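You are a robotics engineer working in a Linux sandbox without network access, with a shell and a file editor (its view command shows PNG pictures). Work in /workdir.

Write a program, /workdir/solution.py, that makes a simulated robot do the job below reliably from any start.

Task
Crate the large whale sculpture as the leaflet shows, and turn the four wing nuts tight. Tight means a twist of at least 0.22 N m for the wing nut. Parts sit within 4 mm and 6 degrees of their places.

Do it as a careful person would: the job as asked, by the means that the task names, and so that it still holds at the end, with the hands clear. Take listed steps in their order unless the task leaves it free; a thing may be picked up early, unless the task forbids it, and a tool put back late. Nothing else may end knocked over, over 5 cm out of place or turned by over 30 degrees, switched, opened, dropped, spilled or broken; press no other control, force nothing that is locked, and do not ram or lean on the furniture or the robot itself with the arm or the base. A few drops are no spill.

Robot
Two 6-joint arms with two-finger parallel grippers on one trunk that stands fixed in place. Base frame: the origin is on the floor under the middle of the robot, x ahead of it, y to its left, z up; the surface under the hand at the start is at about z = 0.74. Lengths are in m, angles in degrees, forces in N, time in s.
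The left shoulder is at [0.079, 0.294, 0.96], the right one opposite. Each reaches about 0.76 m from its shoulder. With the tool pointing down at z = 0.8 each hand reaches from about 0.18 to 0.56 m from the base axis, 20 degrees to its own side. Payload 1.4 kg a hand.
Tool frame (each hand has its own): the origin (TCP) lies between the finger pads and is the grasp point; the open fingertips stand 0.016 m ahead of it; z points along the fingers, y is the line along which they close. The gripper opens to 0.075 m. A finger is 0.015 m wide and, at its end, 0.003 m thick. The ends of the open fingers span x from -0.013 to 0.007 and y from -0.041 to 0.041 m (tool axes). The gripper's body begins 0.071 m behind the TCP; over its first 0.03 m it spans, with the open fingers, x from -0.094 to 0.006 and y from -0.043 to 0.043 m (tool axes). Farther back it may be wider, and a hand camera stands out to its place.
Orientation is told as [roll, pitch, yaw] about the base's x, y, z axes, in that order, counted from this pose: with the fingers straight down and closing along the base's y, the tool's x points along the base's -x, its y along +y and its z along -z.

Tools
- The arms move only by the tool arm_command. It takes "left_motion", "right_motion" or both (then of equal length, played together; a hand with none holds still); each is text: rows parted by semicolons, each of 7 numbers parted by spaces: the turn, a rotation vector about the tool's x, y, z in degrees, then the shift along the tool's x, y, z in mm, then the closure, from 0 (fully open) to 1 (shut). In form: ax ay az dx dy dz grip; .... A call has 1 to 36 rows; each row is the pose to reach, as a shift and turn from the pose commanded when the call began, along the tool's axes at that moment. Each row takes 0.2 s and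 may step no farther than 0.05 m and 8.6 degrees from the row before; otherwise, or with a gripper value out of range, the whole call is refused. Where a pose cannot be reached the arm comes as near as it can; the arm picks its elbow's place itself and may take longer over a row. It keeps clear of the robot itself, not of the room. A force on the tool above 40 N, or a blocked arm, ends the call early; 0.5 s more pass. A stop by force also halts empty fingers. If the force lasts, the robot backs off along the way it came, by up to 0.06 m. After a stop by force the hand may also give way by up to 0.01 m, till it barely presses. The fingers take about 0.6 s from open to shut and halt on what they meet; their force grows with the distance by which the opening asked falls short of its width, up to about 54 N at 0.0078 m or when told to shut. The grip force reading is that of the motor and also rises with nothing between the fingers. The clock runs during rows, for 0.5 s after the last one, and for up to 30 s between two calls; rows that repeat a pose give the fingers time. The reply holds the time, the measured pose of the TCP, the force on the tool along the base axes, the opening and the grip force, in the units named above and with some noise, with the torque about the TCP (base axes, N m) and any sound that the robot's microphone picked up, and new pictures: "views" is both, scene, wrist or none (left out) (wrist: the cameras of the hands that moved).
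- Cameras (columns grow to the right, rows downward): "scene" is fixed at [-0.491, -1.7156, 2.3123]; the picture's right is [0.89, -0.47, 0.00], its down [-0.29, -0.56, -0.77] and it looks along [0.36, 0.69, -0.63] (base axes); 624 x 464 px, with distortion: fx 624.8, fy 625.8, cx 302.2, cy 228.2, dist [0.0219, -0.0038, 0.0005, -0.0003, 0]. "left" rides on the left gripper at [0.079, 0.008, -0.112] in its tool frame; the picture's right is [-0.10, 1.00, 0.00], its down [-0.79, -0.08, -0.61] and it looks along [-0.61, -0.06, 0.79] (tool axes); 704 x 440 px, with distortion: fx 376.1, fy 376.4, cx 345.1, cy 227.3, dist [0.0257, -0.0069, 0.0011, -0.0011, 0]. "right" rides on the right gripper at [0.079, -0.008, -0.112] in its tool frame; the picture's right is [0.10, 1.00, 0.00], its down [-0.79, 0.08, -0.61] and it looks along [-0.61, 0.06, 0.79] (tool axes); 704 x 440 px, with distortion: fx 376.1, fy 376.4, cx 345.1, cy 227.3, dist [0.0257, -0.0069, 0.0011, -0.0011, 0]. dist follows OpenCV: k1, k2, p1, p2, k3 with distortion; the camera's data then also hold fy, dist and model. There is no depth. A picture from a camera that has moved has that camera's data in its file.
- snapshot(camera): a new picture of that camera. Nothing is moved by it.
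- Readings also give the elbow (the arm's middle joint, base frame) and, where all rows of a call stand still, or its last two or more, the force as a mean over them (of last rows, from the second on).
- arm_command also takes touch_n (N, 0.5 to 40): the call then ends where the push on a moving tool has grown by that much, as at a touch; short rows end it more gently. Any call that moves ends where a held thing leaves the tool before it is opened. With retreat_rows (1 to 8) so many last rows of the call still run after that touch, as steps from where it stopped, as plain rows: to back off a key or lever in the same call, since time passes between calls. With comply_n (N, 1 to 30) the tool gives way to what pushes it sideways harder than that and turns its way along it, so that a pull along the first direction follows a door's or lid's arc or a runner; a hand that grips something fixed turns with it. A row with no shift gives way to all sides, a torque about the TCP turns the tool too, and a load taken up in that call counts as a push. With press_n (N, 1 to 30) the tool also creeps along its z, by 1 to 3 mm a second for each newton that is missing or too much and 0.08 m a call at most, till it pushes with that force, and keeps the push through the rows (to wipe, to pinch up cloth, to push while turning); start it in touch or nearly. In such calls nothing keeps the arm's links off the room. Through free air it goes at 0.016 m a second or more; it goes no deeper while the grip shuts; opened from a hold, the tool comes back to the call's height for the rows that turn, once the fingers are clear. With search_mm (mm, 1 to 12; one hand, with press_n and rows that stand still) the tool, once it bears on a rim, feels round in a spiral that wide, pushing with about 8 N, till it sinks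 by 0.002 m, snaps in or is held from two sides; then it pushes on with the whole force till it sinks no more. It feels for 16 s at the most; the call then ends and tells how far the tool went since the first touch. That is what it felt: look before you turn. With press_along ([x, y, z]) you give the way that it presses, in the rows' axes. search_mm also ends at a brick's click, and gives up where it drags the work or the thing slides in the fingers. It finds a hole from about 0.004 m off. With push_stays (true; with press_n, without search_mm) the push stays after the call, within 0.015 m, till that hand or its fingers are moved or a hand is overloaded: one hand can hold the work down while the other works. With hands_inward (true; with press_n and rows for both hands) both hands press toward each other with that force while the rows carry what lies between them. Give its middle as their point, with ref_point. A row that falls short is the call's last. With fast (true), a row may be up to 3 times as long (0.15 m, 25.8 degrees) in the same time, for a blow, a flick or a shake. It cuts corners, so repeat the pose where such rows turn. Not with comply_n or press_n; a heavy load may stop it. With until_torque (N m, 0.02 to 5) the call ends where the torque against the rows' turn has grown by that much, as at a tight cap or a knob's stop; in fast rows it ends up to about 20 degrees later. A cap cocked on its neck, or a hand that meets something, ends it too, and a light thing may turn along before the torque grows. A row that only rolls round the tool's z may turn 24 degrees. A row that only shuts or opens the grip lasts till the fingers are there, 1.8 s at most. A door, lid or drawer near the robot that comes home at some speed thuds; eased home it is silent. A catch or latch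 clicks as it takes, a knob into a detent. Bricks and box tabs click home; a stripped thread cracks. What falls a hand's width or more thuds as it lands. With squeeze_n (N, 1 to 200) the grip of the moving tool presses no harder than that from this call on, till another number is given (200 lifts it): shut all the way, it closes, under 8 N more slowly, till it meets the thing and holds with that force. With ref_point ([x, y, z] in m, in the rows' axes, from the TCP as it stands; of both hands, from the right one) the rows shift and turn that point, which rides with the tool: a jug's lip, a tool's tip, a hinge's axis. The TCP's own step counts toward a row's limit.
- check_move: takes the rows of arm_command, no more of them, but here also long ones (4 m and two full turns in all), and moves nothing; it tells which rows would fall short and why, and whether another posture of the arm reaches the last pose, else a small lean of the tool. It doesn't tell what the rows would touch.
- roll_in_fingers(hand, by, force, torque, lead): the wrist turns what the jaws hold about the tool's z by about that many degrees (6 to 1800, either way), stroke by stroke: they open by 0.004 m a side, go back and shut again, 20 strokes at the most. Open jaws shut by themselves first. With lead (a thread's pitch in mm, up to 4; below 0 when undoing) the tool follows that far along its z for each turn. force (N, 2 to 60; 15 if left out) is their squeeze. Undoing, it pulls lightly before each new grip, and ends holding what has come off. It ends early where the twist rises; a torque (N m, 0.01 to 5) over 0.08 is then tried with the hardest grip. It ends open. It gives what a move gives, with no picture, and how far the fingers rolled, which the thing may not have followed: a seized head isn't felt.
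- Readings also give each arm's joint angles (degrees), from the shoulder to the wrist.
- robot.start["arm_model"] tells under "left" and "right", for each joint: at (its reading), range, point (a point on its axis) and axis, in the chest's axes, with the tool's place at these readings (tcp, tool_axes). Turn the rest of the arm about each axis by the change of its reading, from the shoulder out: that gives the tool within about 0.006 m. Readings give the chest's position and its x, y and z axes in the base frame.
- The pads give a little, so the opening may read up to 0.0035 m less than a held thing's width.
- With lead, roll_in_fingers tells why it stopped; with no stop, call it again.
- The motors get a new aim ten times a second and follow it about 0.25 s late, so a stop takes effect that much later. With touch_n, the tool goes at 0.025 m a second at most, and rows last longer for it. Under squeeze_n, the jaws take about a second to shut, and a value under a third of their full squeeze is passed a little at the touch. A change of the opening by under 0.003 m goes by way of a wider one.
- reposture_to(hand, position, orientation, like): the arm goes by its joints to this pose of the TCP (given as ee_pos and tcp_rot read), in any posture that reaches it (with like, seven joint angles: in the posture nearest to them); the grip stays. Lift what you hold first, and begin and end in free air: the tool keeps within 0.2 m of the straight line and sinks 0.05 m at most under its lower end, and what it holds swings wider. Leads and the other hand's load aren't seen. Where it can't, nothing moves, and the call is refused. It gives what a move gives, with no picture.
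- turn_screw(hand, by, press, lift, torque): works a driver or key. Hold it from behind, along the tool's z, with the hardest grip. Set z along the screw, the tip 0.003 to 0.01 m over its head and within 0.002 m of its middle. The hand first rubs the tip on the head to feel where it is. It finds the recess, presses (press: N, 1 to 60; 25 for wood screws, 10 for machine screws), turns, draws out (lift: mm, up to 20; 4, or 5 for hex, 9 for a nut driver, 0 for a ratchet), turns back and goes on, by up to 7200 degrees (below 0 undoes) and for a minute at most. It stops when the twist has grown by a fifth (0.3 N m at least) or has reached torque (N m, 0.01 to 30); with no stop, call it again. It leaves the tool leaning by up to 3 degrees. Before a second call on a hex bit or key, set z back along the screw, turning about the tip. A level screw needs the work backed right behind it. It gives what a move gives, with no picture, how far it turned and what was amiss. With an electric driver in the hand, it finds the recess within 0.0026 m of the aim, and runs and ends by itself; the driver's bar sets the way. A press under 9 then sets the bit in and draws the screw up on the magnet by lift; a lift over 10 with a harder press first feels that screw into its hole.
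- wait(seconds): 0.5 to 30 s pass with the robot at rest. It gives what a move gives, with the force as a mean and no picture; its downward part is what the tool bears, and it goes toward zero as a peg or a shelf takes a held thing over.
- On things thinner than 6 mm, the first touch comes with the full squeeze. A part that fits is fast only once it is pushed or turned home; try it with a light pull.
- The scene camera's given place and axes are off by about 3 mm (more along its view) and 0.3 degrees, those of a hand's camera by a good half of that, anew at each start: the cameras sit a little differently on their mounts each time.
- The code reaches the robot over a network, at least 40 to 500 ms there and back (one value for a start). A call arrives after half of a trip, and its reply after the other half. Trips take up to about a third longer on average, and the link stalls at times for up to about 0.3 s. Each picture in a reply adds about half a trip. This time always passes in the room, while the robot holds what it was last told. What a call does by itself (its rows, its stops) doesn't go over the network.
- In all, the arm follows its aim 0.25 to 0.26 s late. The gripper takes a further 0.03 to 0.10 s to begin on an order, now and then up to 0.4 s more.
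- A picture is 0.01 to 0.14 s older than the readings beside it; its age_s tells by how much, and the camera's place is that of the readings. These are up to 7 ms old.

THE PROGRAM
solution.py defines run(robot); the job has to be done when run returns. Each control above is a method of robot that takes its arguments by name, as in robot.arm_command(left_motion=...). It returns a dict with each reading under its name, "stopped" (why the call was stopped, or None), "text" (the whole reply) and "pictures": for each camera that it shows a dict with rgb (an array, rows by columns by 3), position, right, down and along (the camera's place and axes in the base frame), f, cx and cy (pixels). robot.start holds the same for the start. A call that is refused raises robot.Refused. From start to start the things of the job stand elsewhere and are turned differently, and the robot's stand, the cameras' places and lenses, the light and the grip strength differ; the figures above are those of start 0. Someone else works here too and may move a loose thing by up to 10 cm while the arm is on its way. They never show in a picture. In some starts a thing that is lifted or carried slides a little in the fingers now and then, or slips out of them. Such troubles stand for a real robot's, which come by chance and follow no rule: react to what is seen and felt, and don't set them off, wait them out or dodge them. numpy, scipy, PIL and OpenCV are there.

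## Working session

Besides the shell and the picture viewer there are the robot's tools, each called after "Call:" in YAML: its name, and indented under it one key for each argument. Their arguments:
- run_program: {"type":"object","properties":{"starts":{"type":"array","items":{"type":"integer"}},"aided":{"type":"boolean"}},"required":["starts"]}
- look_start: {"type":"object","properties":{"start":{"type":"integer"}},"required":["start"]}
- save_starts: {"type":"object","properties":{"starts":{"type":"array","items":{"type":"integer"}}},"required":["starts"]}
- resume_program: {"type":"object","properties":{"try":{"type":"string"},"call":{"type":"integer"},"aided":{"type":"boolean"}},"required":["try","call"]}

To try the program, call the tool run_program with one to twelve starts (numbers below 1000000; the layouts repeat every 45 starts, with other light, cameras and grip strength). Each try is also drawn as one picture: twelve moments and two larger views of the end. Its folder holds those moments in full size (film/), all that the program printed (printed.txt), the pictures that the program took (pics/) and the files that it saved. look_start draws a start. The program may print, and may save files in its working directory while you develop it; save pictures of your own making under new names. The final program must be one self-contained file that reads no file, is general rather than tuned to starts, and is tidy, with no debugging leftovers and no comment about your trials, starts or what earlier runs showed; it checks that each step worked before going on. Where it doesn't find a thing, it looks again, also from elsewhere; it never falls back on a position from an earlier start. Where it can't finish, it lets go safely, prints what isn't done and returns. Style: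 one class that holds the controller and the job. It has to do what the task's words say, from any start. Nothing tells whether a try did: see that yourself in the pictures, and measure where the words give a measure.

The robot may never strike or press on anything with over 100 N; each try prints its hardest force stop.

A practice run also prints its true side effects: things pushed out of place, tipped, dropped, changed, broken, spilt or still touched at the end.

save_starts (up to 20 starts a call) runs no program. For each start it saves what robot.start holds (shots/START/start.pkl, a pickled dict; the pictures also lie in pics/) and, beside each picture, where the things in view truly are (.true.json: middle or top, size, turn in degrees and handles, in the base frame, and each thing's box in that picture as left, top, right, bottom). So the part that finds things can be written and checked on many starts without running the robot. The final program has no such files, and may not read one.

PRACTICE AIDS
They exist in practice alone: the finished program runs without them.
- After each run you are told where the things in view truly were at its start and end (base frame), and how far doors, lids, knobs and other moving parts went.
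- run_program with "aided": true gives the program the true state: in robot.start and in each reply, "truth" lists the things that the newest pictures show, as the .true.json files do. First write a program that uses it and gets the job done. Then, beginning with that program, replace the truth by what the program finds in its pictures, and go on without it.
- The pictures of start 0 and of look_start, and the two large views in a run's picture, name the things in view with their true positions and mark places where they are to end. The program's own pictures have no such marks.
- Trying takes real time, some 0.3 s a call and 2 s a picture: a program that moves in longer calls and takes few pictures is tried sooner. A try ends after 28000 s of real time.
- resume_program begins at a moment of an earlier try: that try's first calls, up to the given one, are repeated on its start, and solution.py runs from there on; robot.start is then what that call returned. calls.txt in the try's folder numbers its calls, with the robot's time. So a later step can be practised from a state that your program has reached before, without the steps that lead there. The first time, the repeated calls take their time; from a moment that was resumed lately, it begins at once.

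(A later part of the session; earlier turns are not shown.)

```bash
cd /workdir && cat src/i_carry.py
```

```text
    # ------------------------------------------------------------ picking up

    def loosen(self, thing, cov):
        """Widens the filter's doubt about a thing that may have moved."""
        self.P[thing.at:thing.at + 6, thing.at:thing.at + 6] += cov

    @staticmethod
    def slipping(thing, shift_mm, turn_deg):
        """The covariance of a held thing's sliding between the pads."""
        A = adjoint(inv(thing.T) @ pose(apply(thing.T, thing.pinch)))
        return A @ spread(np.array([1, 0.1, 1]) * shift_mm, np.array([0.1, 1, 0.1]) * turn_deg) @ A.T

    def look(self, arm, thing):
        """Takes a picture and corrects the filter by the base and by what is seated near the thing."""
        view = self.picture(arm)
        self.track(view, self.base)
        marks = [t for t in self.things if t.seat and among(t.part, (self.kit.post, self.kit.lid)) and t is not thing]
        for mark in sorted(marks, key=lambda t: norm(t.T[:3, 3] - self.where(thing)[:3, 3]))[:2]:
            self.track(view, mark)
        return view

    def search(self, views, thing, cov, guesses=()):
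        """Searches the views widely for a thing, round where it is thought to be and round other guesses.
        The filter then follows the pose that they bear out best; tells whether that is a sure find."""
        shape, others, fits = thing.part.shape, self.scenery(thing), []
        for view in views:
            view.T = self.tool(view.arm) @ view.arm.mount
        masks = [view.free & 1 - self.cover(view, thing) for view in views]
        cov = cov + spread(0.3, 0.1)
        for T in [self.where(thing), *guesses]:
            starts = [T] + [climb(lambda tries, blur: self.support(views, shape, tries, blur, masks), T, cov * size, blurs)[0]
                            for size, blurs in ((0.2, (4, 2, 1)), (1, (8, 4, 2, 1)), (1, (4, 2, 1)))]
            for start in starts:
                fit = fit_shape(views, shape, T, cov, others, (3, 2, 2), start)
                step = offset(T, fit.T)
                fit.merit = fit.share * fit.seen / (fit.seen + 10) - 0.005 * step @ np.linalg.solve(cov, step)
                fits.append(fit)
        best = max(fits, key=lambda fit: fit.merit)
        if best.share < 0.6 or best.seen < 10:
            return False
        self.reset(thing, inv(self.tool(thing.arm)) @ best.T if thing.arm else best.T, cov, thing.arm)
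        return self.agree([self.track(view, thing, start=self.where(thing)) for view in views])

    @staticmethod
    def agree(fits):
        """Whether some view has found the thing and none that shows it well has failed to."""
        return any(fit.found for fit in fits) and all(fit.share > 0.68 or fit.seen < 25 for fit in fits)

    def check_bench(self, view, but):
        """Marks the loose things that ought to be in the view and are not."""
        for thing in self.things:
            if len(thing.part.grasps) and thing is not but and not thing.seat and not thing.arm:
                if norm(thing.T[:3, 3] - view.T[:3, 3]) < 0.35:
                    fit = self.track(view, thing)
                    thing.lost = not fit.found if fit.found or fit.seen > 40 and fit.share < 0.4 else thing.lost

    def pick(self, move):
        """Comes to the thing in two looks, grips it and lifts it."""
        arm, thing, part = move.arm, move.thing, move.thing.part
        first = thing.T
        self.make_room(arm, self.readings_for(arm, np.array([shifted(first @ move.reach, EZ * up) for up in (0, move.lift)])))
        near = first @ move.reach @ pose(EZ * -STANDOFF)
        far = self.readings_for(arm, shifted(near @ pose(np.outer((-0.05, -0.025, 0), EZ)), EZ * 0.04))
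        for q in far[np.isfinite(strain(far)) & (self.clearance(arm, far, OPEN, self.obstacles()) > 15 * MM)][:1]:
            self.travel(arm, q, OPEN)
            view = self.look(arm, thing)
            self.loosen(thing, self.resting(thing.T, 1, 1))
            fit = self.track(view, thing)
            self.check_bench(view, thing)
            thing.lost = not fit.found and fit.seen > 10
            if any(t.lost and norm(t.T[:3, 3] - first[:3, 3]) < 0.2 for t in self.things):
                raise RuntimeError("something near the " + part.name + " has moved")
        self.travel(arm, self.readings_for(arm, thing.T @ move.reach @ pose(EZ * -STANDOFF)), move.opening)
        view = self.look(arm, thing)
        self.loosen(thing, self.resting(thing.T, 0.3, 0.3))
        thing.lost = not self.track(view, thing).found
        if thing.lost:
            raise RuntimeError("the " + part.name + " is not where it was")
        goal = thing.T @ move.reach
        self.settle(arm, goal @ pose(EZ * -STANDOFF), 2.5 * MM, tries=1)
        if self.slide(arm, goal, 10 * MM) or self.settle(arm, goal, 0.8 * MM, tries=2) > 5 * MM:
            self.slide(arm, goal @ pose(EZ * -STANDOFF))
            thing.lost = True
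            raise RuntimeError("the hand met something on its way to the " + part.name)
        self.grip(arm, thing, move.grasp)
        self.check_width(arm)
        self.slide(arm, shifted(self.tool(arm), EZ * move.lift), 12 * MM)
        self.check_hold(arm, 1.0, 2.0)

    def grip(self, arm, thing, k):
        """Shuts the fingers, which square the thing between them."""
        part, seen = thing.part, inv(self.tool(arm)) @ thing.T
        self.set_opening(arm, 0.0)
        planned, thing.pinch, thing.width = inv(part.grasps[k]), part.pinches[k], part.widths[k]
        shift = (apply(seen, thing.pinch) - apply(planned, thing.pinch)) * (1, 0, 1)
        thing.seat, arm.held = None, thing
        self.reset(thing, shifted(planned, shift), spread(0.4, 0.6), arm)
        self.loosen(thing, self.slipping(thing, 0.6, 1.0))

    def check_width(self, arm):
        if arm.width < arm.held.width * 0.75 - 2 * MM:
            thing = self.drop_claim(arm)
            thing.lost = True
            raise RuntimeError("the " + thing.part.name + " is not in the fingers")

    def check_hold(self, arm, shift_mm, turn_deg, cameras=None):
        """Makes sure that the arm still holds its thing, and sees how it now sits in the fingers."""
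        thing, views = arm.held, [self.look(camera, arm.held) for camera in cameras or [arm]]
        self.check_width(arm)
        self.loosen(thing, self.slipping(thing, shift_mm, turn_deg))
        return self.agree([self.track(view, thing) for view in views]) or self.search(views, thing, self.slipping(thing, 4, 8))

    def drop_claim(self, arm):
        """The thing that the arm held is taken to stay where it is now."""
        thing, T = arm.held, self.where(arm.held)
        arm.held = None
        self.reset(thing, T, spread(1.0, 1.0))
        return thing

    # ------------------------------------------------------------ putting down

    @staticmethod
    def tool_for(arm, T):
        """The tool's pose that puts the held thing at T."""
        return T @ inv(arm.held.T)

    def post_helper(self, arm, T, tools):
        """Brings the other hand's camera to where it sees the held thing at T from the side, clear of these tool poses.
        Gives the arms whose cameras then show the thing."""
        helper, shape, beside = self.other(arm), arm.held.part.shape, self.readings_for(arm, tools)
        points = apply(T, shape.middle + (shape.half + 2 * MM) * CUBE)
        points[:, 2] = np.clip(points[:, 2], points[:, 2].min() + 6 * MM, points[:, 2].min() + 30 * MM)
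        own = unit(points.mean(0) - apply(tools[-1], arm.mount[:3, 3]))
        goal = None if arm.held.part is self.kit.nut else self.vantage(
            helper, points, (0.2, 0.25, 0.31, 0.38, 0.46),
            lambda sights: 1.5 * (sights @ own) ** 2 + 3 * (sights[:, 2] + 0.55) ** 2, np.vstack([arm.q, beside]))
        if goal is None:
            self.make_room(arm, beside)
            return [arm]
        if norm(goal - helper.q) > 0:
            self.travel(helper, goal, 0.0)
        return [helper, arm]

    def is_slat(self, part):
        return among(part, (self.kit.long, self.kit.short))

    def true_seat(self, seat):
        """A slat's place is between the grooves of its two posts, as they stand."""
        if not self.is_slat(seat.part):
            return seat.T
        ends = []
        for sign in (-1, 1):
            end = apply(seat.T, EX * sign * seat.part.shape.half[0])
            post = min(self.of_kind(self.kit.post), key=lambda t: norm(t.T[:2, 3] - end[:2]))
            grooves = apply(post.T, np.array([(x, y, z) for x, y in ((11, 0), (0, 11)) for z in (0, 95)]) * MM)
            ends.append(min(grooves, key=lambda p: norm(p - (*end[:2], POST_TOP * MM))))
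        along = ends[1] - ends[0]
        return pose((*np.mean(ends, 0)[:2], seat.T[2, 3]), turn(EZ * np.arctan2(along[1], along[0])))

    def bear_down(self, arm, poses, forces):
        """Takes the held thing through poses, one a row, bearing down on its middle with these forces."""
        tools, down = self.tool_for(arm, poses), np.outer(forces, -EZ)
        lever = apply(poses, arm.held.part.shape.middle) - tools[:, :3, 3]
        if self.drive(arm, self.readings_for(arm, tools), push=np.c_[down, np.cross(lever, down)]):
            raise RuntimeError("the " + arm.name + " arm was stopped with the " + arm.held.part.name)

    def enter(self, arm, seat, way, cameras):
        """Feeds the held thing into the mouth of its seat; way is its pose there relative to the seat.
        The joints stick and slip by more than the parts' play, so the thing is set down lightly till it goes in.
        A slat goes into one groove first, and is then let down into the other."""
        thing, slat, lead = arm.held, self.is_slat(seat.part), np.zeros(3)
        half = seat.part.shape.half[0] if seat.part is not self.kit.nut else 3 * MM
        ends = np.outer((-half, half), EX)

        def mouth():
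            return shifted(self.true_seat(seat), EZ * seat.rise)

        def misses():
            return apply(inv(mouth()) @ self.where(thing) @ inv(way), ends) - ends

        def tipped(heights):
            """The thing's poses with its two ends at these heights over the mouth, in millimetres."""
            tips = turn(np.outer(heights @ (1, -1), EY) * MM / (2 * half))
            return mouth() @ pose(np.outer(heights.mean(1), EZ) * MM, tips) @ way

        def hover():
            self.slide(arm, self.tool_for(arm, tipped(np.array([(5, 5)]))[0]), 6 * MM)
            self.check_hold(arm, 0.15, 0.15, cameras)

        postures = self.readings_for(arm, self.tool_for(arm, tipped(np.array([(4, 12), (12, 4)]))))
        first = int(strain(postures, -30).argmin())
        hover()
        for attempt in range(15 if slat else 24):
            miss = misses()
            self.note(arm, "peck", miss)
            inside = (miss[:, 2] < -1.8 * MM) & (np.abs(miss[:, 1]) < 3.5 * MM) & (np.abs(miss[:, 0]) < 5 * MM)
            if inside.all():
                return
            if np.abs(miss[:, :2]).max() > 8 * MM or slat and attempt % 6 == 5:
                self.slide(arm, shifted(self.tool(arm), EZ * max(8 * MM - miss[:, 2].min(), 0)), 6 * MM)
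                hover()
                first, lead = 1 - first, np.zeros(3)
                continue
            if not slat:
                aim, along, high, low = [0, 1], 0, (4, 4), (-3, -3)
            elif inside.any():
                first = int(inside.argmax())
                aim, along, high, low = [1 - first], 1.5, (-6, 3), (-8, -5)
            else:
                aim, along, high, low = [first], -2, (4, 12), (-5, 3)
            shares = np.array([0, 0, 0.2, 0.4, 0.6, 0.75, 0.9, 1, 1])
            heights = (high + np.outer(shares, np.subtract(low, high)))[:, ::1 - 2 * first]
            aside = turn(EZ * 2.4 * attempt) @ EX * 0.3 * MM * np.sqrt(max(attempt - 2, 0) % 14) + along * (2 * first - 1) * MM * EX
            poses = shifted(tipped(heights), mouth()[:3, :3] @ (aside + lead))
            poses[0] = shifted(self.where(thing), EZ * max(3 * MM - miss[aim, 2].min(), 0) * (0.5 if slat and inside.any() else 1))
            self.bear_down(arm, poses, np.clip(2.5 * shares - 1.5, 0, 1) * (0.5 if slat else 3))
            if slat or misses()[:, 2].mean() < -1.5 * MM or attempt % 3 == 2:
                self.check_hold(arm, 0.5, 1.0, cameras)
            lead = np.clip(lead - 0.35 * (misses()[aim].mean(0) - aside) * (1, 1, 0), -3 * MM, 3 * MM)
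        raise RuntimeError("the " + thing.part.name + " does not go into its place")

    def note(self, *arguments):
        pass

    def let_go(self, arm):
        """Opens the fingers a little and draws them back."""
        self.set_opening(arm, arm.held.width + 0.7 * PLAY)
        self.drop_claim(arm)
        self.back_off(arm)

    def back_off(self, arm):
        path = self.line(arm, self.tool(arm) @ pose(EZ * -STANDOFF))
        self.follow(arm, path, 10 * MM)
        self.arrive(arm, path[-1])

    def put_in(self, arm, seat, target):
        """Carries the held thing to its seat and lets it go there."""
        thing, middle = arm.held, seat.part.shape.middle
        drop = (apply(target, middle) - apply(seat.T, middle))[2]
        way = inv(seat.T) @ shifted(target, -drop * EZ)
        mouth = shifted(seat.T @ way, EZ * seat.rise)
        hover, low = self.tool_for(arm, shifted(mouth, EZ * 12 * MM)), self.tool_for(arm, target)
        cameras = self.post_helper(arm, mouth, np.array([low, low @ pose(EZ * -STANDOFF), hover]))
        self.travel(arm, self.readings_for(arm, hover))
        cameras = [camera for camera in cameras if camera is arm or not self.parked(camera)]
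        self.check_hold(arm, 1.5, 3.0, cameras)
        if seat.part is self.kit.whale:
            self.slide(arm, self.tool_for(arm, shifted(target, EZ * 6 * MM)), 6 * MM)
            self.check_hold(arm, 0.3, 0.5, cameras)
        else:
            self.enter(arm, seat, way, cameras)
        top = (apply(self.where(thing), middle) - apply(seat.T, middle))[2]
        heights = np.r_[np.linspace(top, drop, 2 + int(abs(top - drop) / (5 * MM)))[1:], [drop] * 4]
        forces = np.r_[np.zeros(len(heights) - 4), 1.5, 3, 3, 0] * (drop < 1 * MM)
        self.bear_down(arm, shifted(self.true_seat(seat) @ way, np.outer(heights, EZ)), forces)
        self.note(arm, "bottom", offset(seat.T @ way, self.where(thing)).reshape(2, 3) * [[1], [MM / DEG]])
        if seat.part is self.kit.nut:
            way = self.start_thread(arm, seat, way)
        self.let_go(arm)
        self.confirm(thing, seat, way, cameras)

    def confirm(self, thing, seat, way, cameras):
        """Sees where a thing that was let go has come to rest, and counts its seat as filled if that is the place."""
        for other in self.of_kind(self.kit.post) if self.is_slat(thing.part) else ():
            self.loosen(other, spread(0.3, 0.5))
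        views, place = [self.look(camera, thing) for camera in cameras], seat.T @ way
        thing.lost = not self.search(views, thing, spread(2.0, 3.0), [place])
        self.note(cameras[-1], "left", offset(place, thing.T).reshape(2, 3) * [[1], [MM / DEG]])
        if not thing.lost and self.sits(thing, seat):
            self.reset(thing, thing.T, spread(0.3, 0.3))
            thing.seat, seat.thing = seat, thing

    def sits(self, thing, seat):
        """Whether the thing is at the seat's place, in any of its poses that look alike."""
        part, T = thing.part, thing.T
        if part is self.kit.nut:
            return norm(T[:2, 3] - seat.T[:2, 3]) < 2.5 * MM and T[2, 3] < seat.T[2, 3] + 2.5 * MM and T[2, 2] > 0.97
        turned = min(norm(offset(seat.T @ twin, T)[3:]) for twin in part.twins)
        return norm(apply(T, part.shape.middle) - apply(seat.T, part.shape.middle)) < 3.2 * MM and turned < seat.slant

    def put_down(self, arm, target):
        """Stands the held thing on the bench."""
        thing = arm.held
        self.travel(arm, self.readings_for(arm, self.tool_for(arm, shifted(target, EZ * 20 * MM))))
        self.check_hold(arm, 1.5, 3.0)
        self.slide(arm, self.tool_for(arm, shifted(target, EZ * 3 * MM)), 8 * MM)
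        self.slide(arm, self.tool_for(arm, shifted(target, EZ * -2 * MM)), 3 * MM, push=0.0, hold=1)
        self.note(arm, "down", offset(target, self.where(thing)).reshape(2, 3) * [[1], [MM / DEG]])
        self.let_go(arm)
        self.reset(thing, pose((*thing.T[:2, 3], target[2, 3]), target[:3, :3]), self.resting(target, 2, 2))
        thing.lost = not self.track(self.look(arm, thing), thing).found

    def carry(self, move):
        self.pick(move)
        if move.seat:
            self.put_in(move.arm, move.seat, move.target)
        else:
            self.put_down(move.arm, move.target)
```

```bash
cd /workdir && cat src/j_nuts.py src/k_run.py; cat dev.py build.py harness.py
```

```text
    # ------------------------------------------------------------ the wing nuts

    def start_thread(self, arm, seat, way):
        """Gives the held nut a first turn on its rod, as far as the hand can go; gives its new pose relative to the seat."""
        ways = about(2, np.arange(0, 91, 6) * -DEG) @ way
        postures = self.readings_for(arm, self.tool_for(arm, seat.T @ ways))
        usable = np.isfinite(strain(postures)) & (self.clearance(arm, postures, 0.05, self.obstacles()) > 1.5 * MM)
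        count = max(np.cumprod(usable).sum(), 1)
        self.bear_down(arm, seat.T @ ways[np.r_[:count, count - 1]], np.r_[np.full(count, 3.0), 0])
        return ways[count - 1]

    def plan_stroke(self, nut):
        """The arm that can turn the nut farthest in one grip, and its tool's poses over the nut's foot, clockwise."""
        yaws, best = about(2, np.arange(240, -241, -5) * DEG), (-np.inf, None, None)
        for arm in self.arms:
            for tilt in range(-10, 61, 5):
                R = tool_turn(0, tilt)
                lowest = apply(pose(R=R), np.array([(6.5, 0, 16), (-5, 0, 16)]) * MM)[:, 2].min()
                tools = yaws @ pose(-(R @ (-1.5, 0, 10)) * (MM, MM, 0) + EZ * (3 * MM - lowest), R)
                postures = np.array([self.readings_for(arm, shifted(tools, (*nut.seat.T[:2, 3], z * MM))) for z in NUT_TRAVEL])
                costs = strain(postures, 3).max(0)
                usable = np.isfinite(costs)
                if usable.any():
                    usable[usable] = self.clearance(arm, postures[1, usable], AROUND_NUT, self.obstacles(nut), beside=PARKED) > 2 * MM
                for first in np.flatnonzero(usable):
                    last = first + np.cumprod(usable[first:first + 34]).sum()
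                    worth = 5 * (last - first) - 0.1 * abs(tilt) - 8 * costs[first:last].max()
                    best = max(best, (worth, arm, tools[first:last]), key=lambda option: option[0])
        if best[1] is None or len(best[2]) < 12:
            raise RuntimeError("no hand can turn one of the nuts")
        return best[1:]

    def see_nut(self, arm, nut):
        """Finds the turn and the height of a nut on its rod; tells whether it is there."""
        view = self.look(arm, nut)
        view.T = self.tool(arm) @ arm.mount
        heights = np.arange(NUT_TRAVEL[1] - 1, NUT_TRAVEL[0] + 3)
        tries = np.array([flat(*nut.seat.T[:2, 3] / MM, z, yaw) for z in heights for yaw in range(0, 180, 5)])
        scores = self.support([view], nut.part.shape, tries, 2)
        self.reset(nut, tries[scores.argmax()], spread(np.array([0.4, 0.4, 1.5]), np.array([1.0, 1.0, 6])))
        return self.track(view, nut).found

    def twist(self, arm, nut):
        """The torque with which the hand turns the nut clockwise, as the motors tell it."""
        return arm.torque[2] + np.cross(self.tool(arm)[:3, 3] - nut.seat.T[:3, 3], arm.force)[2]

    def screw_down(self, seat):
        """Turns a nut down its rod, stroke by stroke, and tight."""
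        nut = seat.thing
        arm, tools = self.plan_stroke(nut)
        height, idle, snug, end = float(np.clip(nut.T[2, 3] / MM, *NUT_TRAVEL[::-1])), [0.07], False, len(tools) - 1

        def stroke():
            return shifted(tools, (*seat.T[:2, 3], height * MM))

        def place():
            return int(norm(offset(self.tool(arm), stroke())[:, 3:]).argmin())

        def sweep(last, pace, **options):
            places = np.linspace(place(), last, 2 + abs(last - place()) * 5 // pace)
            postures = self.readings_for(arm, stroke())
            rows = np.stack([np.interp(places, np.arange(end + 1), joint) for joint in postures.T], 1)
            return self.drive(arm, rows, wait=True, **options)

        self.make_room(arm, self.readings_for(arm, stroke()))
        nears = self.readings_for(arm, stroke() @ pose(EZ * -STANDOFF))
        start = (strain(nears, -30) + np.linspace(0, 1, len(nears))).argmin()
        self.travel(arm, nears[start], AROUND_NUT)
        self.see_nut(arm, nut)
        self.slide(arm, stroke()[start], 10 * MM)
        try:
            for count in range(3200 // (5 * end) + 4):
                if sweep(0, 18, grip=1 - AROUND_NUT / OPEN, fast=True):
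                    raise RuntimeError("the hand was stopped beside a nut")
                if count % 4 == 3 and self.see_nut(arm, nut):
                    height = max((height + nut.T[2, 3] / MM) / 2, NUT_TRAVEL[1])
                stopped = sweep(0 if snug else end, 8, grip=1.0, push=np.r_[-2 * EZ * (height > 104), 0, 0, 0], until_torque=0.25)
                self.note(arm, "stroke %.1f %.2f %s" % (height, self.twist(arm, nut), bool(stopped)), offset(stroke()[place()], self.tool(arm)).reshape(2, 3) * [[1], [MM / DEG]])
                if arm.width < 8 * MM:
                    break
                if snug or stopped or self.twist(arm, nut) > np.median(idle) + 0.17:
                    snug = height < NUT_TRAVEL[1] + 2
                    if self.tighten(arm, nut, stroke()[place() + 1:], TIGHT + max(np.median(idle), 0.05)):
                        seat.done = True
                        break
                else:
                    idle.append(self.twist(arm, nut))
                height = max(height - PITCH * end * 5 / 360, NUT_TRAVEL[1])
        finally:
            self.set_opening(arm, AROUND_NUT)
            self.back_off(arm)
        seen = self.see_nut(arm, nut)
        self.note(arm, "tight", nut.T[None, :3, 3])
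        if not seen and not seat.done:
            seat.thing, nut.seat, nut.lost = None, None, True
            raise RuntimeError("a nut has come off its rod")
        seat.done = seat.done and not (seen and nut.T[2, 3] > (NUT_TRAVEL[1] + 2.5) * MM)
        if not seat.done:
            raise RuntimeError("a nut is not yet down and tight")

    def tighten(self, arm, nut, tools, wanted):
        """Turns the gripped nut on through these tool poses till the twist stays above what is wanted."""
        for T in [None, *tools]:
            if T is not None:
                self.drive(arm, [self.readings_for(arm, T)], hold=1, push=0.0)
                self.note(arm, "twist %.2f of %.2f" % (self.twist(arm, nut), wanted), offset(T, self.tool(arm)).reshape(2, 3) * [[1], [MM / DEG]])
            if self.twist(arm, nut) > wanted and arm.width > 8 * MM:
                self.call("wait", seconds=0.5)
                if self.twist(arm, nut) > wanted - 0.05:
                    return True
        return False

    # ------------------------------------------------------------ the job

    def refind(self):
        """Searches for the things that are not where they were thought to be: near that place first, then everywhere."""
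        points = grid(self.bench, 15 * MM, TABLE * MM + 2 * MM)
        for thing in [t for t in self.things if t.lost]:
            was, views = thing.T[:3, 3].copy(), []
            self.reset(thing, pose(EZ * -1), spread(1, 1))
            wishes = np.exp(-(norm(points[:, :2] - was[:2]) / 0.11) ** 2)
            for reach in (0.14, 0.2, 0.3, 1.0, 1.0):
                views += [self.scan(points, wishes) for _ in range(2 if reach < 1 else 4)]
                area = np.clip(was[:2] + [[-reach], [reach]], *self.bench)
                found = [fit for rests in (thing.part.rests[:1], thing.part.rests[1:]) if rests
                         for fit in self.detect(views, thing.part, rests, area)]
                if found:
                    T = max(found, key=lambda fit: fit.merit).T
                    self.reset(thing, T, self.resting(T, 3, 2))
                    thing.lost = False
                    break
                wishes = wishes + 0.3 * (norm(points[:, :2] - was[:2]) < 1.5 * reach)
            else:
                raise LookupError("the " + thing.part.name + " cannot be found again")

    def free_hands(self):
        """Stands whatever a hand still holds on the bench."""
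        for arm in self.arms:
            if arm.held:
                self.check_hold(arm, 1.5, 3.0)
                self.slide(arm, shifted(self.tool(arm), EZ * self.lift_of(arm.held)), 8 * MM)
                self.put_down(arm, self.spot_for(arm))

    def advance(self, seats):
        """One move toward finishing these seats."""
        self.free_hands()
        self.refind()
        loose_nuts = [seat for seat in seats if seat.thing and seat.part is self.kit.nut]
        if loose_nuts:
            return self.screw_down(loose_nuts[0])
        move = self.plan([seat for seat in seats if seat.part is seats[0].part])
        if not np.isfinite(move.cost):
            raise LookupError("no hand can bring a " + seats[0].part.name + " to its place")
        self.carry(move)
        if move.seat and move.seat.thing:
            move.seat.done = move.seat.part is not self.kit.nut

    def do_step(self, name):
        seats, troubles = self.steps[name], 0
        for _ in range(4 * len(seats) + 8):
            left = [seat for seat in seats if not seat.done]
            if not left:
                return
            try:
                self.advance(left)
            except (RuntimeError, self.robot.Refused) as trouble:
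                print(f"{name}: {trouble}")
                troubles += 1
                if troubles > 7:
                    break
        raise RuntimeError(f"the {name} could not be put right")

    def do_job(self):
        try:
            self.survey()
            for name in self.steps:
                self.do_step(name)
        except (RuntimeError, LookupError, self.robot.Refused) as trouble:
            print("Giving up:", trouble)
        self.stand_clear()
        left = [name for name, seats in self.steps.items() if not all(seat.done for seat in seats)]
        print("Not done: " + ", ".join(left) if left else "The whale is crated and the four wing nuts are tight.")

    def stand_clear(self):
        """Puts down what the hands hold and folds the arms away."""
        for action in (self.free_hands, lambda: self.park(self.left), lambda: self.park(self.right)):
            try:
                action()
            except (RuntimeError, self.robot.Refused) as trouble:
                print("Standing clear:", trouble)


def run(robot):
    Crater(robot).do_job()
import glob,pickle,sys,time,json,os
os.environ.setdefault('OMP_NUM_THREADS','1');os.environ.setdefault('OPENBLAS_NUM_THREADS','1')
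_src=''.join(open(_f).read() for _f in sorted(glob.glob('/workdir/src/*.py')))
import linecache; linecache.cache['all.py']=(len(_src),None,_src.splitlines(True),'all.py')
exec(compile(_src,'all.py','exec'))
from tools_sheet import sheet
np.set_printoptions(precision=4,suppress=True,linewidth=170)
U6=np.repeat([MM,DEG],3)
def start(i): return pickle.load(open(f'/workdir/shots/{i}/start.pkl','rb'))
def pics(run,tags=None):
    out=[]
    for k,(tag,o,cmd) in enumerate(pickle.load(open(f'/workdir/runs/{run}/log.pkl','rb'))):
        if tags is None or tag in tags:
            for c,p in o['pictures'].items(): out.append((k,tag,c,p,o))
    return out
def draw(v,items,s=1,crop=None,flip=True,rgb=None,colours=None,mask=False):
    """items: [(shape,T)]"""
    im=np.clip(v.smooth,0,255).astype(np.uint8) if rgb is None else rgb
    im=np.ascontiguousarray(im[...,::-1])
    if mask: im[v.free==0]=im[v.free==0]//2+np.array([60,0,0],np.uint8)
    im=cv2.resize(im,None,fx=s,fy=s,interpolation=cv2.INTER_CUBIC)
    for k,(shape,T) in enumerate(items):
        p,t=visible_edges(v,shape,T,items[:k]+items[k+1:])
        if len(p)==0: continue
        for u in (project(v,apply(T,p))+0.5)*s-0.5:
            cv2.circle(im,(int(round(u[0]*8)),int(round(u[1]*8))),5 if s<2 else 9,colours[k] if colours else (255,0,255),-1,cv2.LINE_AA,3)
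    if crop is not None: im=im[max(0,int(crop[1]*s)):int(crop[3]*s),max(0,int(crop[0]*s)):int(crop[2]*s)]
    return np.ascontiguousarray(im[::-1,::-1] if flip else im)
def ortho(views,origin,du,dv,nu,nv,res,grid=10):
    U,V=np.meshgrid(np.arange(nu/res)*res,np.arange(nv/res)*res)
    X=(np.array(origin)+U[...,None]*np.array(du)+V[...,None]*np.array(dv))*MM
    L=[]
    for v in views:
        uv=project(v,X).astype(np.float32)
        im=cv2.remap(v.smooth,uv,None,cv2.INTER_CUBIC); m=cv2.remap(v.free,uv,None,cv2.INTER_NEAREST)
        im[m==0]=np.nan; L.append(im)
    import warnings; warnings.simplefilter('ignore')
    im=np.clip(np.nan_to_num(np.nanmedian(L,0)),0,255)[...,::-1].astype(np.uint8).copy()
    a0=np.dot(origin,du);b0=np.dot(origin,dv)
    for a in np.arange(np.ceil(a0/grid)*grid,a0+nu,grid):
        x=int(round((a-a0)/res)); cv2.line(im,(x,0),(x,8),(255,255,0)); 
        if a%(2*grid)==0 or grid/res>40: cv2.putText(im,'%d'%(a*np.sum(du)),(x-10,20),0,0.35,(255,255,0))
    for b in np.arange(np.ceil(b0/grid)*grid,b0+nv,grid):
        y=int(round((b-b0)/res)); cv2.line(im,(0,y),(8,y),(255,255,0)); cv2.putText(im,'%d'%(b*np.sum(dv)),(10,y+4),0,0.35,(255,255,0))
    return im
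def rough_mask(v,h):
    P=np.array([(243,160),(232,162),(15,365),(15,440),(650,440),(630,360),(455,178),(440,178),(432,230),(432,345),(235,345),(252,220)])
    if h=='left': P=P*[-1,1]+[686,0]
    m=np.zeros_like(v.free); cv2.fillPoly(m,[P.astype(np.int32)],1); 
    P2=np.array([(232,162),(190,205),(75,290),(15,365),(235,345)]);P3=np.array([(455,178),(490,220),(590,295),(630,360),(432,345)])
    for Q in(P2,P3): cv2.fillPoly(m,[(Q*[-1,1]+[686,0] if h=='left' else Q).astype(np.int32)],1)
    v.free&=1-cv2.dilate(m,np.ones((13,13),np.uint8))
import sys,glob
src=''.join(open(f).read() for f in sorted(glob.glob('/workdir/src/*.py')))
mode=sys.argv[1]
if mode=='dev':
    h=open('/workdir/harness.py').read(); h=h[h.index('cv2.setNumThreads'):]
    src=src[:src.index('def run(robot):')]+'import pickle,time,io,traceback\n'+h+'\ndef run(robot):\n    J=Dev(robot); guarded(J,J.do_job)\n'
elif mode=='resume':
    src='''import sys
sys.path.insert(0,'/workdir')
from harness import *
def run(robot):
    J=Dev(robot,resume='/workdir/runs/%s')
    def job():
        %s
    guarded(J,job)
'''%(sys.argv[2],sys.argv[3] if len(sys.argv)>3 else 'J.survey=lambda:None; J.do_job()')
open('/workdir/solution.py','w').write(src)
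import glob,pickle,sys,time,json,os,io,traceback
os.environ.setdefault('OMP_NUM_THREADS','1');os.environ.setdefault('OPENBLAS_NUM_THREADS','1')
_src=''.join(open(_f).read() for _f in sorted(glob.glob('/workdir/src/*.py')))
import linecache; linecache.cache['all.py']=(len(_src),None,_src.splitlines(True),'all.py')
exec(compile(_src,'all.py','exec'))
cv2.setNumThreads(1)
np.set_printoptions(precision=2,suppress=True,linewidth=200)
U6=np.repeat([MM,DEG],3)
def parts_of(kit):
    d={p.name:p for p in vars(kit).values() if isinstance(p,Record)}
    for n,(a,b) in kit.racks.items(): d[n+' rack']=a; d[n+' rack empty']=b
    return d
def dumps(obj,kit):
    ids={id(p):n for n,p in parts_of(kit).items()}
    f=io.BytesIO(); P=pickle.Pickler(f); P.persistent_id=lambda o:ids.get(id(o)) if isinstance(o,Record) else None; P.dump(obj); return f.getvalue()
def loads(b,kit):
    P=pickle.Unpickler(io.BytesIO(b)); d=parts_of(kit); P.persistent_load=lambda n:d[n]; return P.load()
def fmt(T): return '(%.1f %.1f %.1f|%s)'%(*(T[:3,3]/MM),' '.join('%.1f'%a for a in Rotation.from_matrix(T[:3,:3]).as_euler('xyz',degrees=True)))
SKIP=('robot','kit','room','stand','log','shots','last_view','out','t0')
class Dev(Crater):
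    def __init__(self,robot,resume=None):
        self.log=[];self.shots=[];self.last_view=None;self.n=0;self.clock=0;self.out=open('trace.txt','a');self.t0=time.time()
        if resume is None: Crater.__init__(self,robot); return
        self.robot,self.kit,self.room,self.stand=robot,make_kit(),room_shape(),stand_shape()
        vars(self).update(loads(open(resume,'rb').read(),self.kit))
        for arm in self.arms: arm.lookouts=lookouts(arm.side); arm.balls=hand_balls(arm.side)
        new=make_steps(self.kit)
        for name,seats in self.steps.items():
            for a,b in zip(seats,new[name]): vars(a).update(vars(b),thing=a.thing,done=getattr(a,'done',bool(a.thing)))
        print('resumed',resume,self.clock,robot.start['clock'])
    def say(self,*a,show=False):
        s='[%d %.0f] '%(self.n,self.clock)+' '.join(str(x) for x in a); self.out.write(s+'\n'); self.out.flush()
        if show: print(s)
    def flush_view(self):
        v=self.last_view
        if v is not None:
            self.shots.append(dict(n=v.n,arm=v.arm.name,T=self.tool(v.arm)@v.arm.mount,mount=v.arm.mount,q=v.q,width=v.arm.width,prior=v.prior,T0=v.T0,tag=getattr(v,'tag',''),
                things=[(t.part,self.where(t)) for t in self.things],free=np.packbits(v.free)[::1].tobytes() if False else cv2.imencode('.png',v.free)[1]))
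            self.last_view=None
    def call(self,control,**a):
        self.flush_view()
        r=Crater.call(self,control,**a); self.n+=1; self.clock=r['clock']
        self.log.append((self.n,control,a,{k:v for k,v in r.items() if k!='pictures'},[self.tool(x) for x in self.arms],[x.aim for x in self.arms]))
        if r.get('stopped'): self.say('STOPPED',control,r['stopped'])
        if 'out of reach' in r['text']: self.say('SHORT',[l for l in r['text'].split('\n') if 'out of reach' in l])
        if 'sound' in r['text'].lower(): self.say('SOUND',[l for l in r['text'].split('\n') if 'sound' in l.lower()])
        return r
    def picture(self,arm):
        v=Crater.picture(self,arm); v.n=self.n; v.prior=[self.where(t) for t in self.things]; v.T0=v.T; v.q=arm.q; self.last_view=v; return v
    def track(self,view,thing,*a,**k):
        T0=inv(self.tool(view.arm))@self.where(thing); f=Crater.track(self,view,thing,*a,**k)
        if f.seen: self.say('  track',view.arm.name,thing.part.name,'ok' if f.found else 'NO','share %.2f seen %.0f sur %.0f'%(f.share,f.seen,getattr(f,'surprise',0)),offset(T0,inv(self.tool(view.arm))@self.where(thing))/U6)
        return f
    def detect(self,views,part,*a,**k):
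        t=time.process_time(); F=Crater.detect(self,views,part,*a,**k)
        self.say('detect',part.name,'%.1fs'%(time.process_time()-t),*['\n      %s share %.2f merit %.0f lead %.0f'%(fmt(f.T),f.share,f.merit,f.lead) for f in F]); return F
    def note(self,arm,tag,miss):
        self.say(tag,*(miss/MM).round(1),'F',arm.force.round(0),'w %.1f'%(arm.width/MM))
    def settle(self,arm,goal,within,*a,**k):
        n=self.n; m=Crater.settle(self,arm,goal,within,*a,**k); self.say('settle %.2f in %d'%(m/MM,self.n-n)); return m
    def carry(self,m):
        G=m.thing.part.grasps[m.grasp]
        self.say('MOVE',m.thing.part.name,fmt(m.thing.T),m.arm.name,'tilt %.0f/%.0f skew %.0f'%(np.degrees(np.arccos(-(m.thing.T@m.reach)[2,2])),np.degrees(np.arccos(-(m.target@G)[2,2])),norm(offset(G,m.reach)[3:])/DEG),'pinch',m.thing.part.pinches[m.grasp]/MM,'cost %.1f'%m.cost,'seat' if m.seat else 'spot',fmt(m.target))
        Crater.carry(self,m)
    def advance(self,seats):
        try: Crater.advance(self,seats)
        except Exception as e: self.say('TROUBLE',repr(e),traceback.extract_tb(e.__traceback__)[-2].name); raise
        finally: self.checkpoint(seats[0].part.name[:4])
    def survey(self):
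        Crater.survey(self); self.checkpoint('survey')
    def search(self,views,thing,*a,**k):
        T0=self.where(thing); r=Crater.search(self,views,thing,*a,**k); self.say('  search',thing.part.name,r,offset(T0,self.where(thing))/U6); return r
    def plan_stroke(self,nut):
        arm,tools=Crater.plan_stroke(self,nut); self.say('STROKE',arm.name,fmt(nut.T),5*len(tools)-5,'tilt %.0f'%np.degrees(np.arccos(-tools[0][2,2]))); return arm,tools
    def grip(self,arm,thing,k):
        Crater.grip(self,arm,thing,k); self.say('grip w %.1f'%(arm.width/MM))
    def checkpoint(self,name):
        self.flush_view()
        open('ck_%s_%d.pkl'%(name,self.n),'wb').write(dumps({k:v for k,v in vars(self).items() if k not in SKIP},self.kit)); self.save()
    def save(self):
        self.flush_view()
        open('log.pkl','wb').write(dumps((self.log,self.shots),self.kit))
def guarded(J,f):
    try: f()
    except Exception as e:
        J.say(traceback.format_exc()); print(traceback.format_exc()[-300:])
    J.checkpoint('end'); J.say('end cpu %.0f wall %.0f'%(time.process_time(),time.time()-J.t0),show=True)
```

```bash
cd /workdir && cat show.py zoom.py t_log.py ed.py | head -150; for s in 45 50 60 66; do echo == $s; grep -v "track" runs/031_start$s/trace.txt | cut -c1-170 | tail -40; done
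```

```text
from dev import *
import harness as H
class Run:
    def __init__(s,name,kit=None):
        s.dir='/workdir/runs/'+name; s.kit=kit or make_kit(); s.log,s.shots=H.loads(open(s.dir+'/log.pkl','rb').read(),s.kit)
    def view(s,sh):
        if isinstance(sh,int): sh=[x for x in s.shots if x['n']==sh][0]
        N=[e[0] for e in s.log if 'views' in e[2]]; F=sorted(glob.glob(s.dir+'/pics/*.png'),key=lambda f:int(f.split('/')[-1].split('_')[0]))[-len(N):]
        f=F[N.index(sh['n'])][:-4]; assert f.endswith(sh['arm'])
        p=json.load(open(f+'.json')); p=p.get('camera',p)
        p['rgb']=cv2.imread(f+'.png')[...,::-1]; p.setdefault('f',p.get('fx'))
        v=make_view(p); v.T=sh['T']; v.free=cv2.imdecode(sh['free'],0); v.sh=sh; v.rgb=p['rgb']; v.items=[(pt.shape,T) for pt,T in sh['things']]; v.arm=Record(mat=None)
        return v
    def state(s,name='end'):
        f=sorted(glob.glob(s.dir+'/ck_%s_*.pkl'%name))[-1] if not name.endswith('.pkl') else s.dir+'/'+name
        J=Crater.__new__(Crater); vars(J).update(H.loads(open(f,'rb').read(),s.kit)); J.kit=s.kit; J.room=room_shape(); J.stand=stand_shape()
        for arm in J.arms: arm.balls=hand_balls(arm.side)
        return J
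fmt=H.fmt
if __name__=='__main__':
    # show.py run n1,n2,.. [cols] [scale] [crop x0,y0,x1,y1] [raw]
    R=Run(sys.argv[1]); a=sys.argv[2]
    ns=[x['n'] for x in R.shots if int(a.split('-')[0])<=x['n']<=int(a.split('-')[1])] if '-' in a else [int(x) for x in a.split(',')]
    cols=int(sys.argv[3]) if len(sys.argv)>3 else 3; sc=float(sys.argv[4]) if len(sys.argv)>4 else 0.7
    crop=[int(x) for x in sys.argv[5].split(',')] if len(sys.argv)>5 and ',' in sys.argv[5] else None
    ims=[]
    for n in ns:
        v=R.view(n); ims.append(draw(v,[] if 'raw' in sys.argv else v.items,max(sc,1),crop,rgb=v.rgb,mask='mask' in sys.argv))
    sheet(ims,'/workdir/tmp/a.png',cols,min(sc,1),ns)
# zoom.py part run:n run:n ... [raw] [size=..]  crops round the held / named part
from show import *
part=sys.argv[1]; ims=[]; names=[]; runs={}
opt=dict(a.split('=') for a in sys.argv[2:] if '=' in a); S=int(opt.get('size',320)); cols=int(opt.get('cols',4))
for a in sys.argv[2:]:
    if ':' not in a: continue
    r,ns=a.split(':'); r=r if '_' in r else sorted(glob.glob('/workdir/runs/*_start'+r))[-1].split('/')[-1]
    R=runs.setdefault(r,None) or Run(r); runs[r]=R
    for n in ns.split(','):
        v=R.view(int(n)); C=[(p,T) for p,T in v.sh['things'] if p.name.startswith(part)]
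        tools=[e[4] for e in R.log if e[0]==int(n)][0]
        mid=lambda c:apply(c[1],c[0].shape.middle)
        p,T=min(C,key=lambda c:min(norm(mid(c)-t[:3,3]) for t in tools))
        uv=project(v,apply(T,np.vstack(p.shape.corners))); c=(uv.min(0)+uv.max(0))/2; h=max((uv.max(0)-uv.min(0)).max()*float(opt.get('pad',0.7)),30)
        A=np.array([[S/2/h,0,S/2-c[0]*S/2/h],[0,S/2/h,S/2-c[1]*S/2/h]])
        im=cv2.warpAffine(np.ascontiguousarray(v.rgb[...,::-1]),A,(S,S),flags=cv2.INTER_CUBIC)
        if 'gain' in opt: im=(255*(im/255.)**0.6).astype(np.uint8)
        if 'both' in sys.argv: ims.append(im.copy()); names.append(r[-2:]+':'+n)
        if 'raw' not in sys.argv:
            for sh,P in v.items:
                pts,_=visible_edges(v,sh,P,[o for o in v.items if o[1] is not P])
                for q in project(v,apply(P,pts))@A[:,:2].T+A[:,2] if len(pts) else []: cv2.circle(im,tuple((q*16).astype(int)),14,(0,255,0) if P is T else (255,0,255),-1,cv2.LINE_AA,4)
        ims.append(im); names.append(r[-2:]+':'+n)
sheet(ims,'/workdir/tmp/a.png',cols,1,names)
from show import *
R=Run(sys.argv[1]); a,b=map(int,sys.argv[2].split('-'))
for n,c,args,r,tools,aims in R.log:
    if a<=n<=b:
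        side='left' if 'left_motion' in args else 'right'; k=side=='right'
        rows=args.get(side+'_motion','').split(';')
        print(n,'%.0f'%r['clock'],c,side,len(rows),'g',rows[-1].split()[-1:] ,{k:v for k,v in args.items() if 'motion' not in k},fmt(tools[k]),'q',np.delete(r[side+'_joint angles'],2),'F',r[side+'_wrist_force'],'w %.1f'%(r[side+'_gripper_width']*1e3),r['stopped'] or '', [l[:200] for l in r['text'].split('\n') if 'out of reach' in l or 'sound' in l.lower()] or '')
def sub(f,a,b):
    f=f if '/' in f or f.endswith('.py') else __import__('glob').glob('/workdir/src/%s*'%f)[0]
    s=open(f).read(); assert s.count(a)==1,(f,a[:80],s.count(a)); open(f,'w').write(s.replace(a,b))
def cut(f,start,end,new):
    f=f if '/' in f or f.endswith('.py') else __import__('glob').glob('/workdir/src/%s*'%f)[0]
    s=open(f).read(); assert s.count(start)==1,(start,s.count(start)); i=s.index(start); j=s.index(end,i+len(start)) if end else len(s); open(f,'w').write(s[:i]+new+s[j:])
== 45
[27 68] detect long rack 2.9s 
      (-72.3 250.1 -28.1|0.3 0.1 177.4) share 0.97 merit 509 lead 509
[27 68] detect short rack 1.5s 
      (-60.7 433.5 -25.3|0.1 -0.2 21.9) share 0.97 merit 327 lead 327
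[27 68] detect lid 1.6s 
      (7.4 -478.1 -25.8|-0.1 0.2 -0.0) share 0.92 merit 381 lead 381
[27 68] detect whale 1.8s 
      (165.3 384.4 -25.5|-0.3 0.0 129.6) share 0.82 merit 107 lead 107
[27 68] detect post 4.8s 
      (-99.3 -252.9 -26.5|0.1 0.0 -165.2) share 0.94 merit 134 lead 39 
      (-125.4 -31.4 -26.2|0.1 0.1 -15.0) share 0.95 merit 127 lead 18 
      (137.1 -199.2 -25.0|-0.0 0.0 41.1) share 0.93 merit 99 lead 41
[27 68] detect post 3.3s
[27 68] detect cradle 1.4s 
      (173.9 5.3 -24.9|-0.0 0.1 140.9) share 0.94 merit 102 lead 102 
      (164.2 111.4 -25.1|-0.3 0.0 48.8) share 0.93 merit 95 lead 95
[27 68] detect nut 3.4s 
      (183.9 200.6 -25.8|-0.1 -0.0 112.7) share 0.85 merit 42 lead 42 
      (-176.7 72.8 -26.0|0.1 0.0 145.8) share 0.86 merit 37 lead 37
[34 104] detect post 3.2s
[34 104] detect post 3.8s
[34 104] detect nut 2.7s 
      (138.5 -284.4 -26.2|0.0 0.1 73.9) share 0.87 merit 42 lead 42 
      (-123.1 -85.2 -26.5|-0.1 0.1 113.0) share 0.79 merit 37 lead 37
[42 134] detect post 2.8s
[42 134] detect post 4.4s
[49 159] detect post 3.2s
[49 159] detect post 4.9s
[58 188] detect post 3.4s
[58 188] detect post 7.3s
[59 201] end cpu 62 wall 280
== 50
[26 56] detect long rack 3.2s 
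      (-79.4 247.3 -26.7|0.3 -0.3 3.8) share 0.97 merit 629 lead 629
[26 56] detect short rack 1.7s 
      (-131.8 433.5 -26.4|0.8 -0.1 15.7) share 0.97 merit 380 lead 380
[26 56] detect lid 1.8s 
      (67.5 -425.5 -25.2|0.2 0.3 91.0) share 0.92 merit 451 lead 451
[26 56] detect whale 0.7s 
      (107.5 411.9 -25.8|-0.1 -0.2 -85.4) share 0.90 merit 134 lead 134
[26 56] detect post 2.1s 
      (52.4 -202.1 -25.9|-0.0 0.0 80.9) share 0.96 merit 217 lead 65 
      (-59.8 -204.4 -25.8|-0.0 -0.0 166.7) share 0.93 merit 178 lead 61 
      (-155.9 -151.8 -25.6|0.0 -0.0 -73.6) share 0.92 merit 99 lead 41 
      (-183.0 -237.9 -25.7|-0.1 -0.1 44.4) share 0.95 merit 51 lead 13
[26 56] detect cradle 1.9s 
      (160.9 -186.0 -25.4|-0.2 0.1 169.0) share 0.92 merit 107 lead 107 
      (162.7 -87.9 -25.1|-0.1 -0.1 40.8) share 0.93 merit 89 lead 89
[26 56] detect nut 3.6s 
      (-152.9 -88.2 -26.2|0.0 -0.1 162.3) share 0.90 merit 40 lead 40 
      (-187.9 122.2 -25.8|0.0 -0.0 113.5) share 0.90 merit 32 lead 32 
      (-176.6 67.6 -26.0|0.1 0.0 38.9) share 0.90 merit 31 lead 31
[33 86] detect nut 3.2s
[41 107] detect nut 3.7s
[47 121] detect nut 4.7s
[54 142] detect nut 5.4s
[55 153] end cpu 37 wall 216
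== 60
[28 66] detect long rack 3.4s 
      (-95.3 248.6 -28.5|-0.6 0.1 -0.0) share 0.94 merit 649 lead 649
[28 66] detect short rack 1.6s 
      (-124.3 437.3 -27.6|0.3 -0.0 -5.0) share 0.95 merit 326 lead 326
[28 66] detect lid 1.7s 
      (61.0 -369.8 -25.2|-0.1 0.0 11.4) share 0.95 merit 517 lead 517
[28 66] detect whale 1.2s 
      (211.6 361.7 -26.9|-0.3 -0.3 136.7) share 0.83 merit 53 lead 53
[28 66] detect post 1.9s 
      (-181.7 -324.1 -25.3|-0.0 0.2 46.0) share 0.88 merit 142 lead 44 
      (231.2 -99.3 -25.5|0.0 -0.0 8.5) share 0.92 merit 141 lead 43 
      (-163.2 -21.7 -25.5|-0.0 -0.1 9.1) share 0.85 merit 132 lead 50 
      (-48.4 -206.6 -26.6|0.0 -0.2 69.4) share 0.90 merit 127 lead 46
[28 66] detect cradle 1.4s 
      (69.2 -196.1 -25.6|-0.2 -0.1 60.8) share 0.92 merit 80 lead 80 
      (79.8 229.2 -24.9|0.1 -0.2 -179.0) share 0.84 merit 32 lead 32
[28 66] detect nut 2.1s 
      (-170.8 117.4 -26.0|-0.0 -0.0 88.1) share 0.89 merit 45 lead 45 
      (-132.6 73.2 -25.9|-0.0 -0.0 103.5) share 0.89 merit 34 lead 34
[36 96] detect nut 1.9s
[42 110] detect nut 1.7s
[49 131] detect nut 2.0s 
      (-219.6 -87.6 -25.9|0.0 0.1 80.4) share 0.81 merit 26 lead 26
[57 152] detect nut 1.9s
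[58 158] end cpu 26 wall 207
== 66
[27 62] detect long rack 2.9s 
      (-63.1 250.4 -29.7|0.3 0.1 -0.1) share 0.96 merit 730 lead 730
[27 62] detect short rack 1.6s 
      (-46.7 445.2 -33.3|0.7 0.2 33.9) share 0.93 merit 330 lead 330
[27 62] detect lid 1.6s 
      (-74.5 -453.6 -25.3|0.4 -0.0 167.6) share 0.94 merit 548 lead 548
[27 62] detect whale 1.9s
[27 62] detect post 2.1s 
      (61.4 -238.6 -27.6|0.3 -0.2 -147.9) share 0.87 merit 162 lead 55 
      (118.1 -417.3 -26.1|-0.1 0.2 24.1) share 0.88 merit 152 lead 68 
      (-96.9 -176.4 -26.9|0.0 -0.1 38.9) share 0.87 merit 84 lead 16 
      (171.1 31.0 -25.3|-0.0 -0.1 -144.2) share 0.90 merit 82 lead 25
[27 62] detect cradle 1.4s 
      (141.0 -87.1 -25.6|-0.4 0.0 68.1) share 0.92 merit 56 lead 56 
      (169.8 158.6 -28.0|-0.2 -0.1 59.4) share 0.87 merit 49 lead 49
[27 62] detect nut 3.0s 
      (85.1 176.0 -26.8|-0.1 -0.0 119.6) share 0.87 merit 37 lead 37 
      (-175.3 -135.2 -26.0|-0.0 -0.1 65.2) share 0.88 merit 32 lead 32 
      (-116.0 -247.1 -25.7|0.0 -0.1 102.8) share 0.87 merit 28 lead 28
[33 87] detect whale 3.1s
[33 87] detect nut 3.2s
[40 107] detect whale 3.7s 
      (245.5 380.9 -27.0|-0.1 0.2 -93.4) share 0.79 merit 151 lead 151
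[40 107] detect nut 3.6s
[47 130] detect nut 4.0s
[54 148] detect nut 4.0s
[55 156] end cpu 42 wall 229
```

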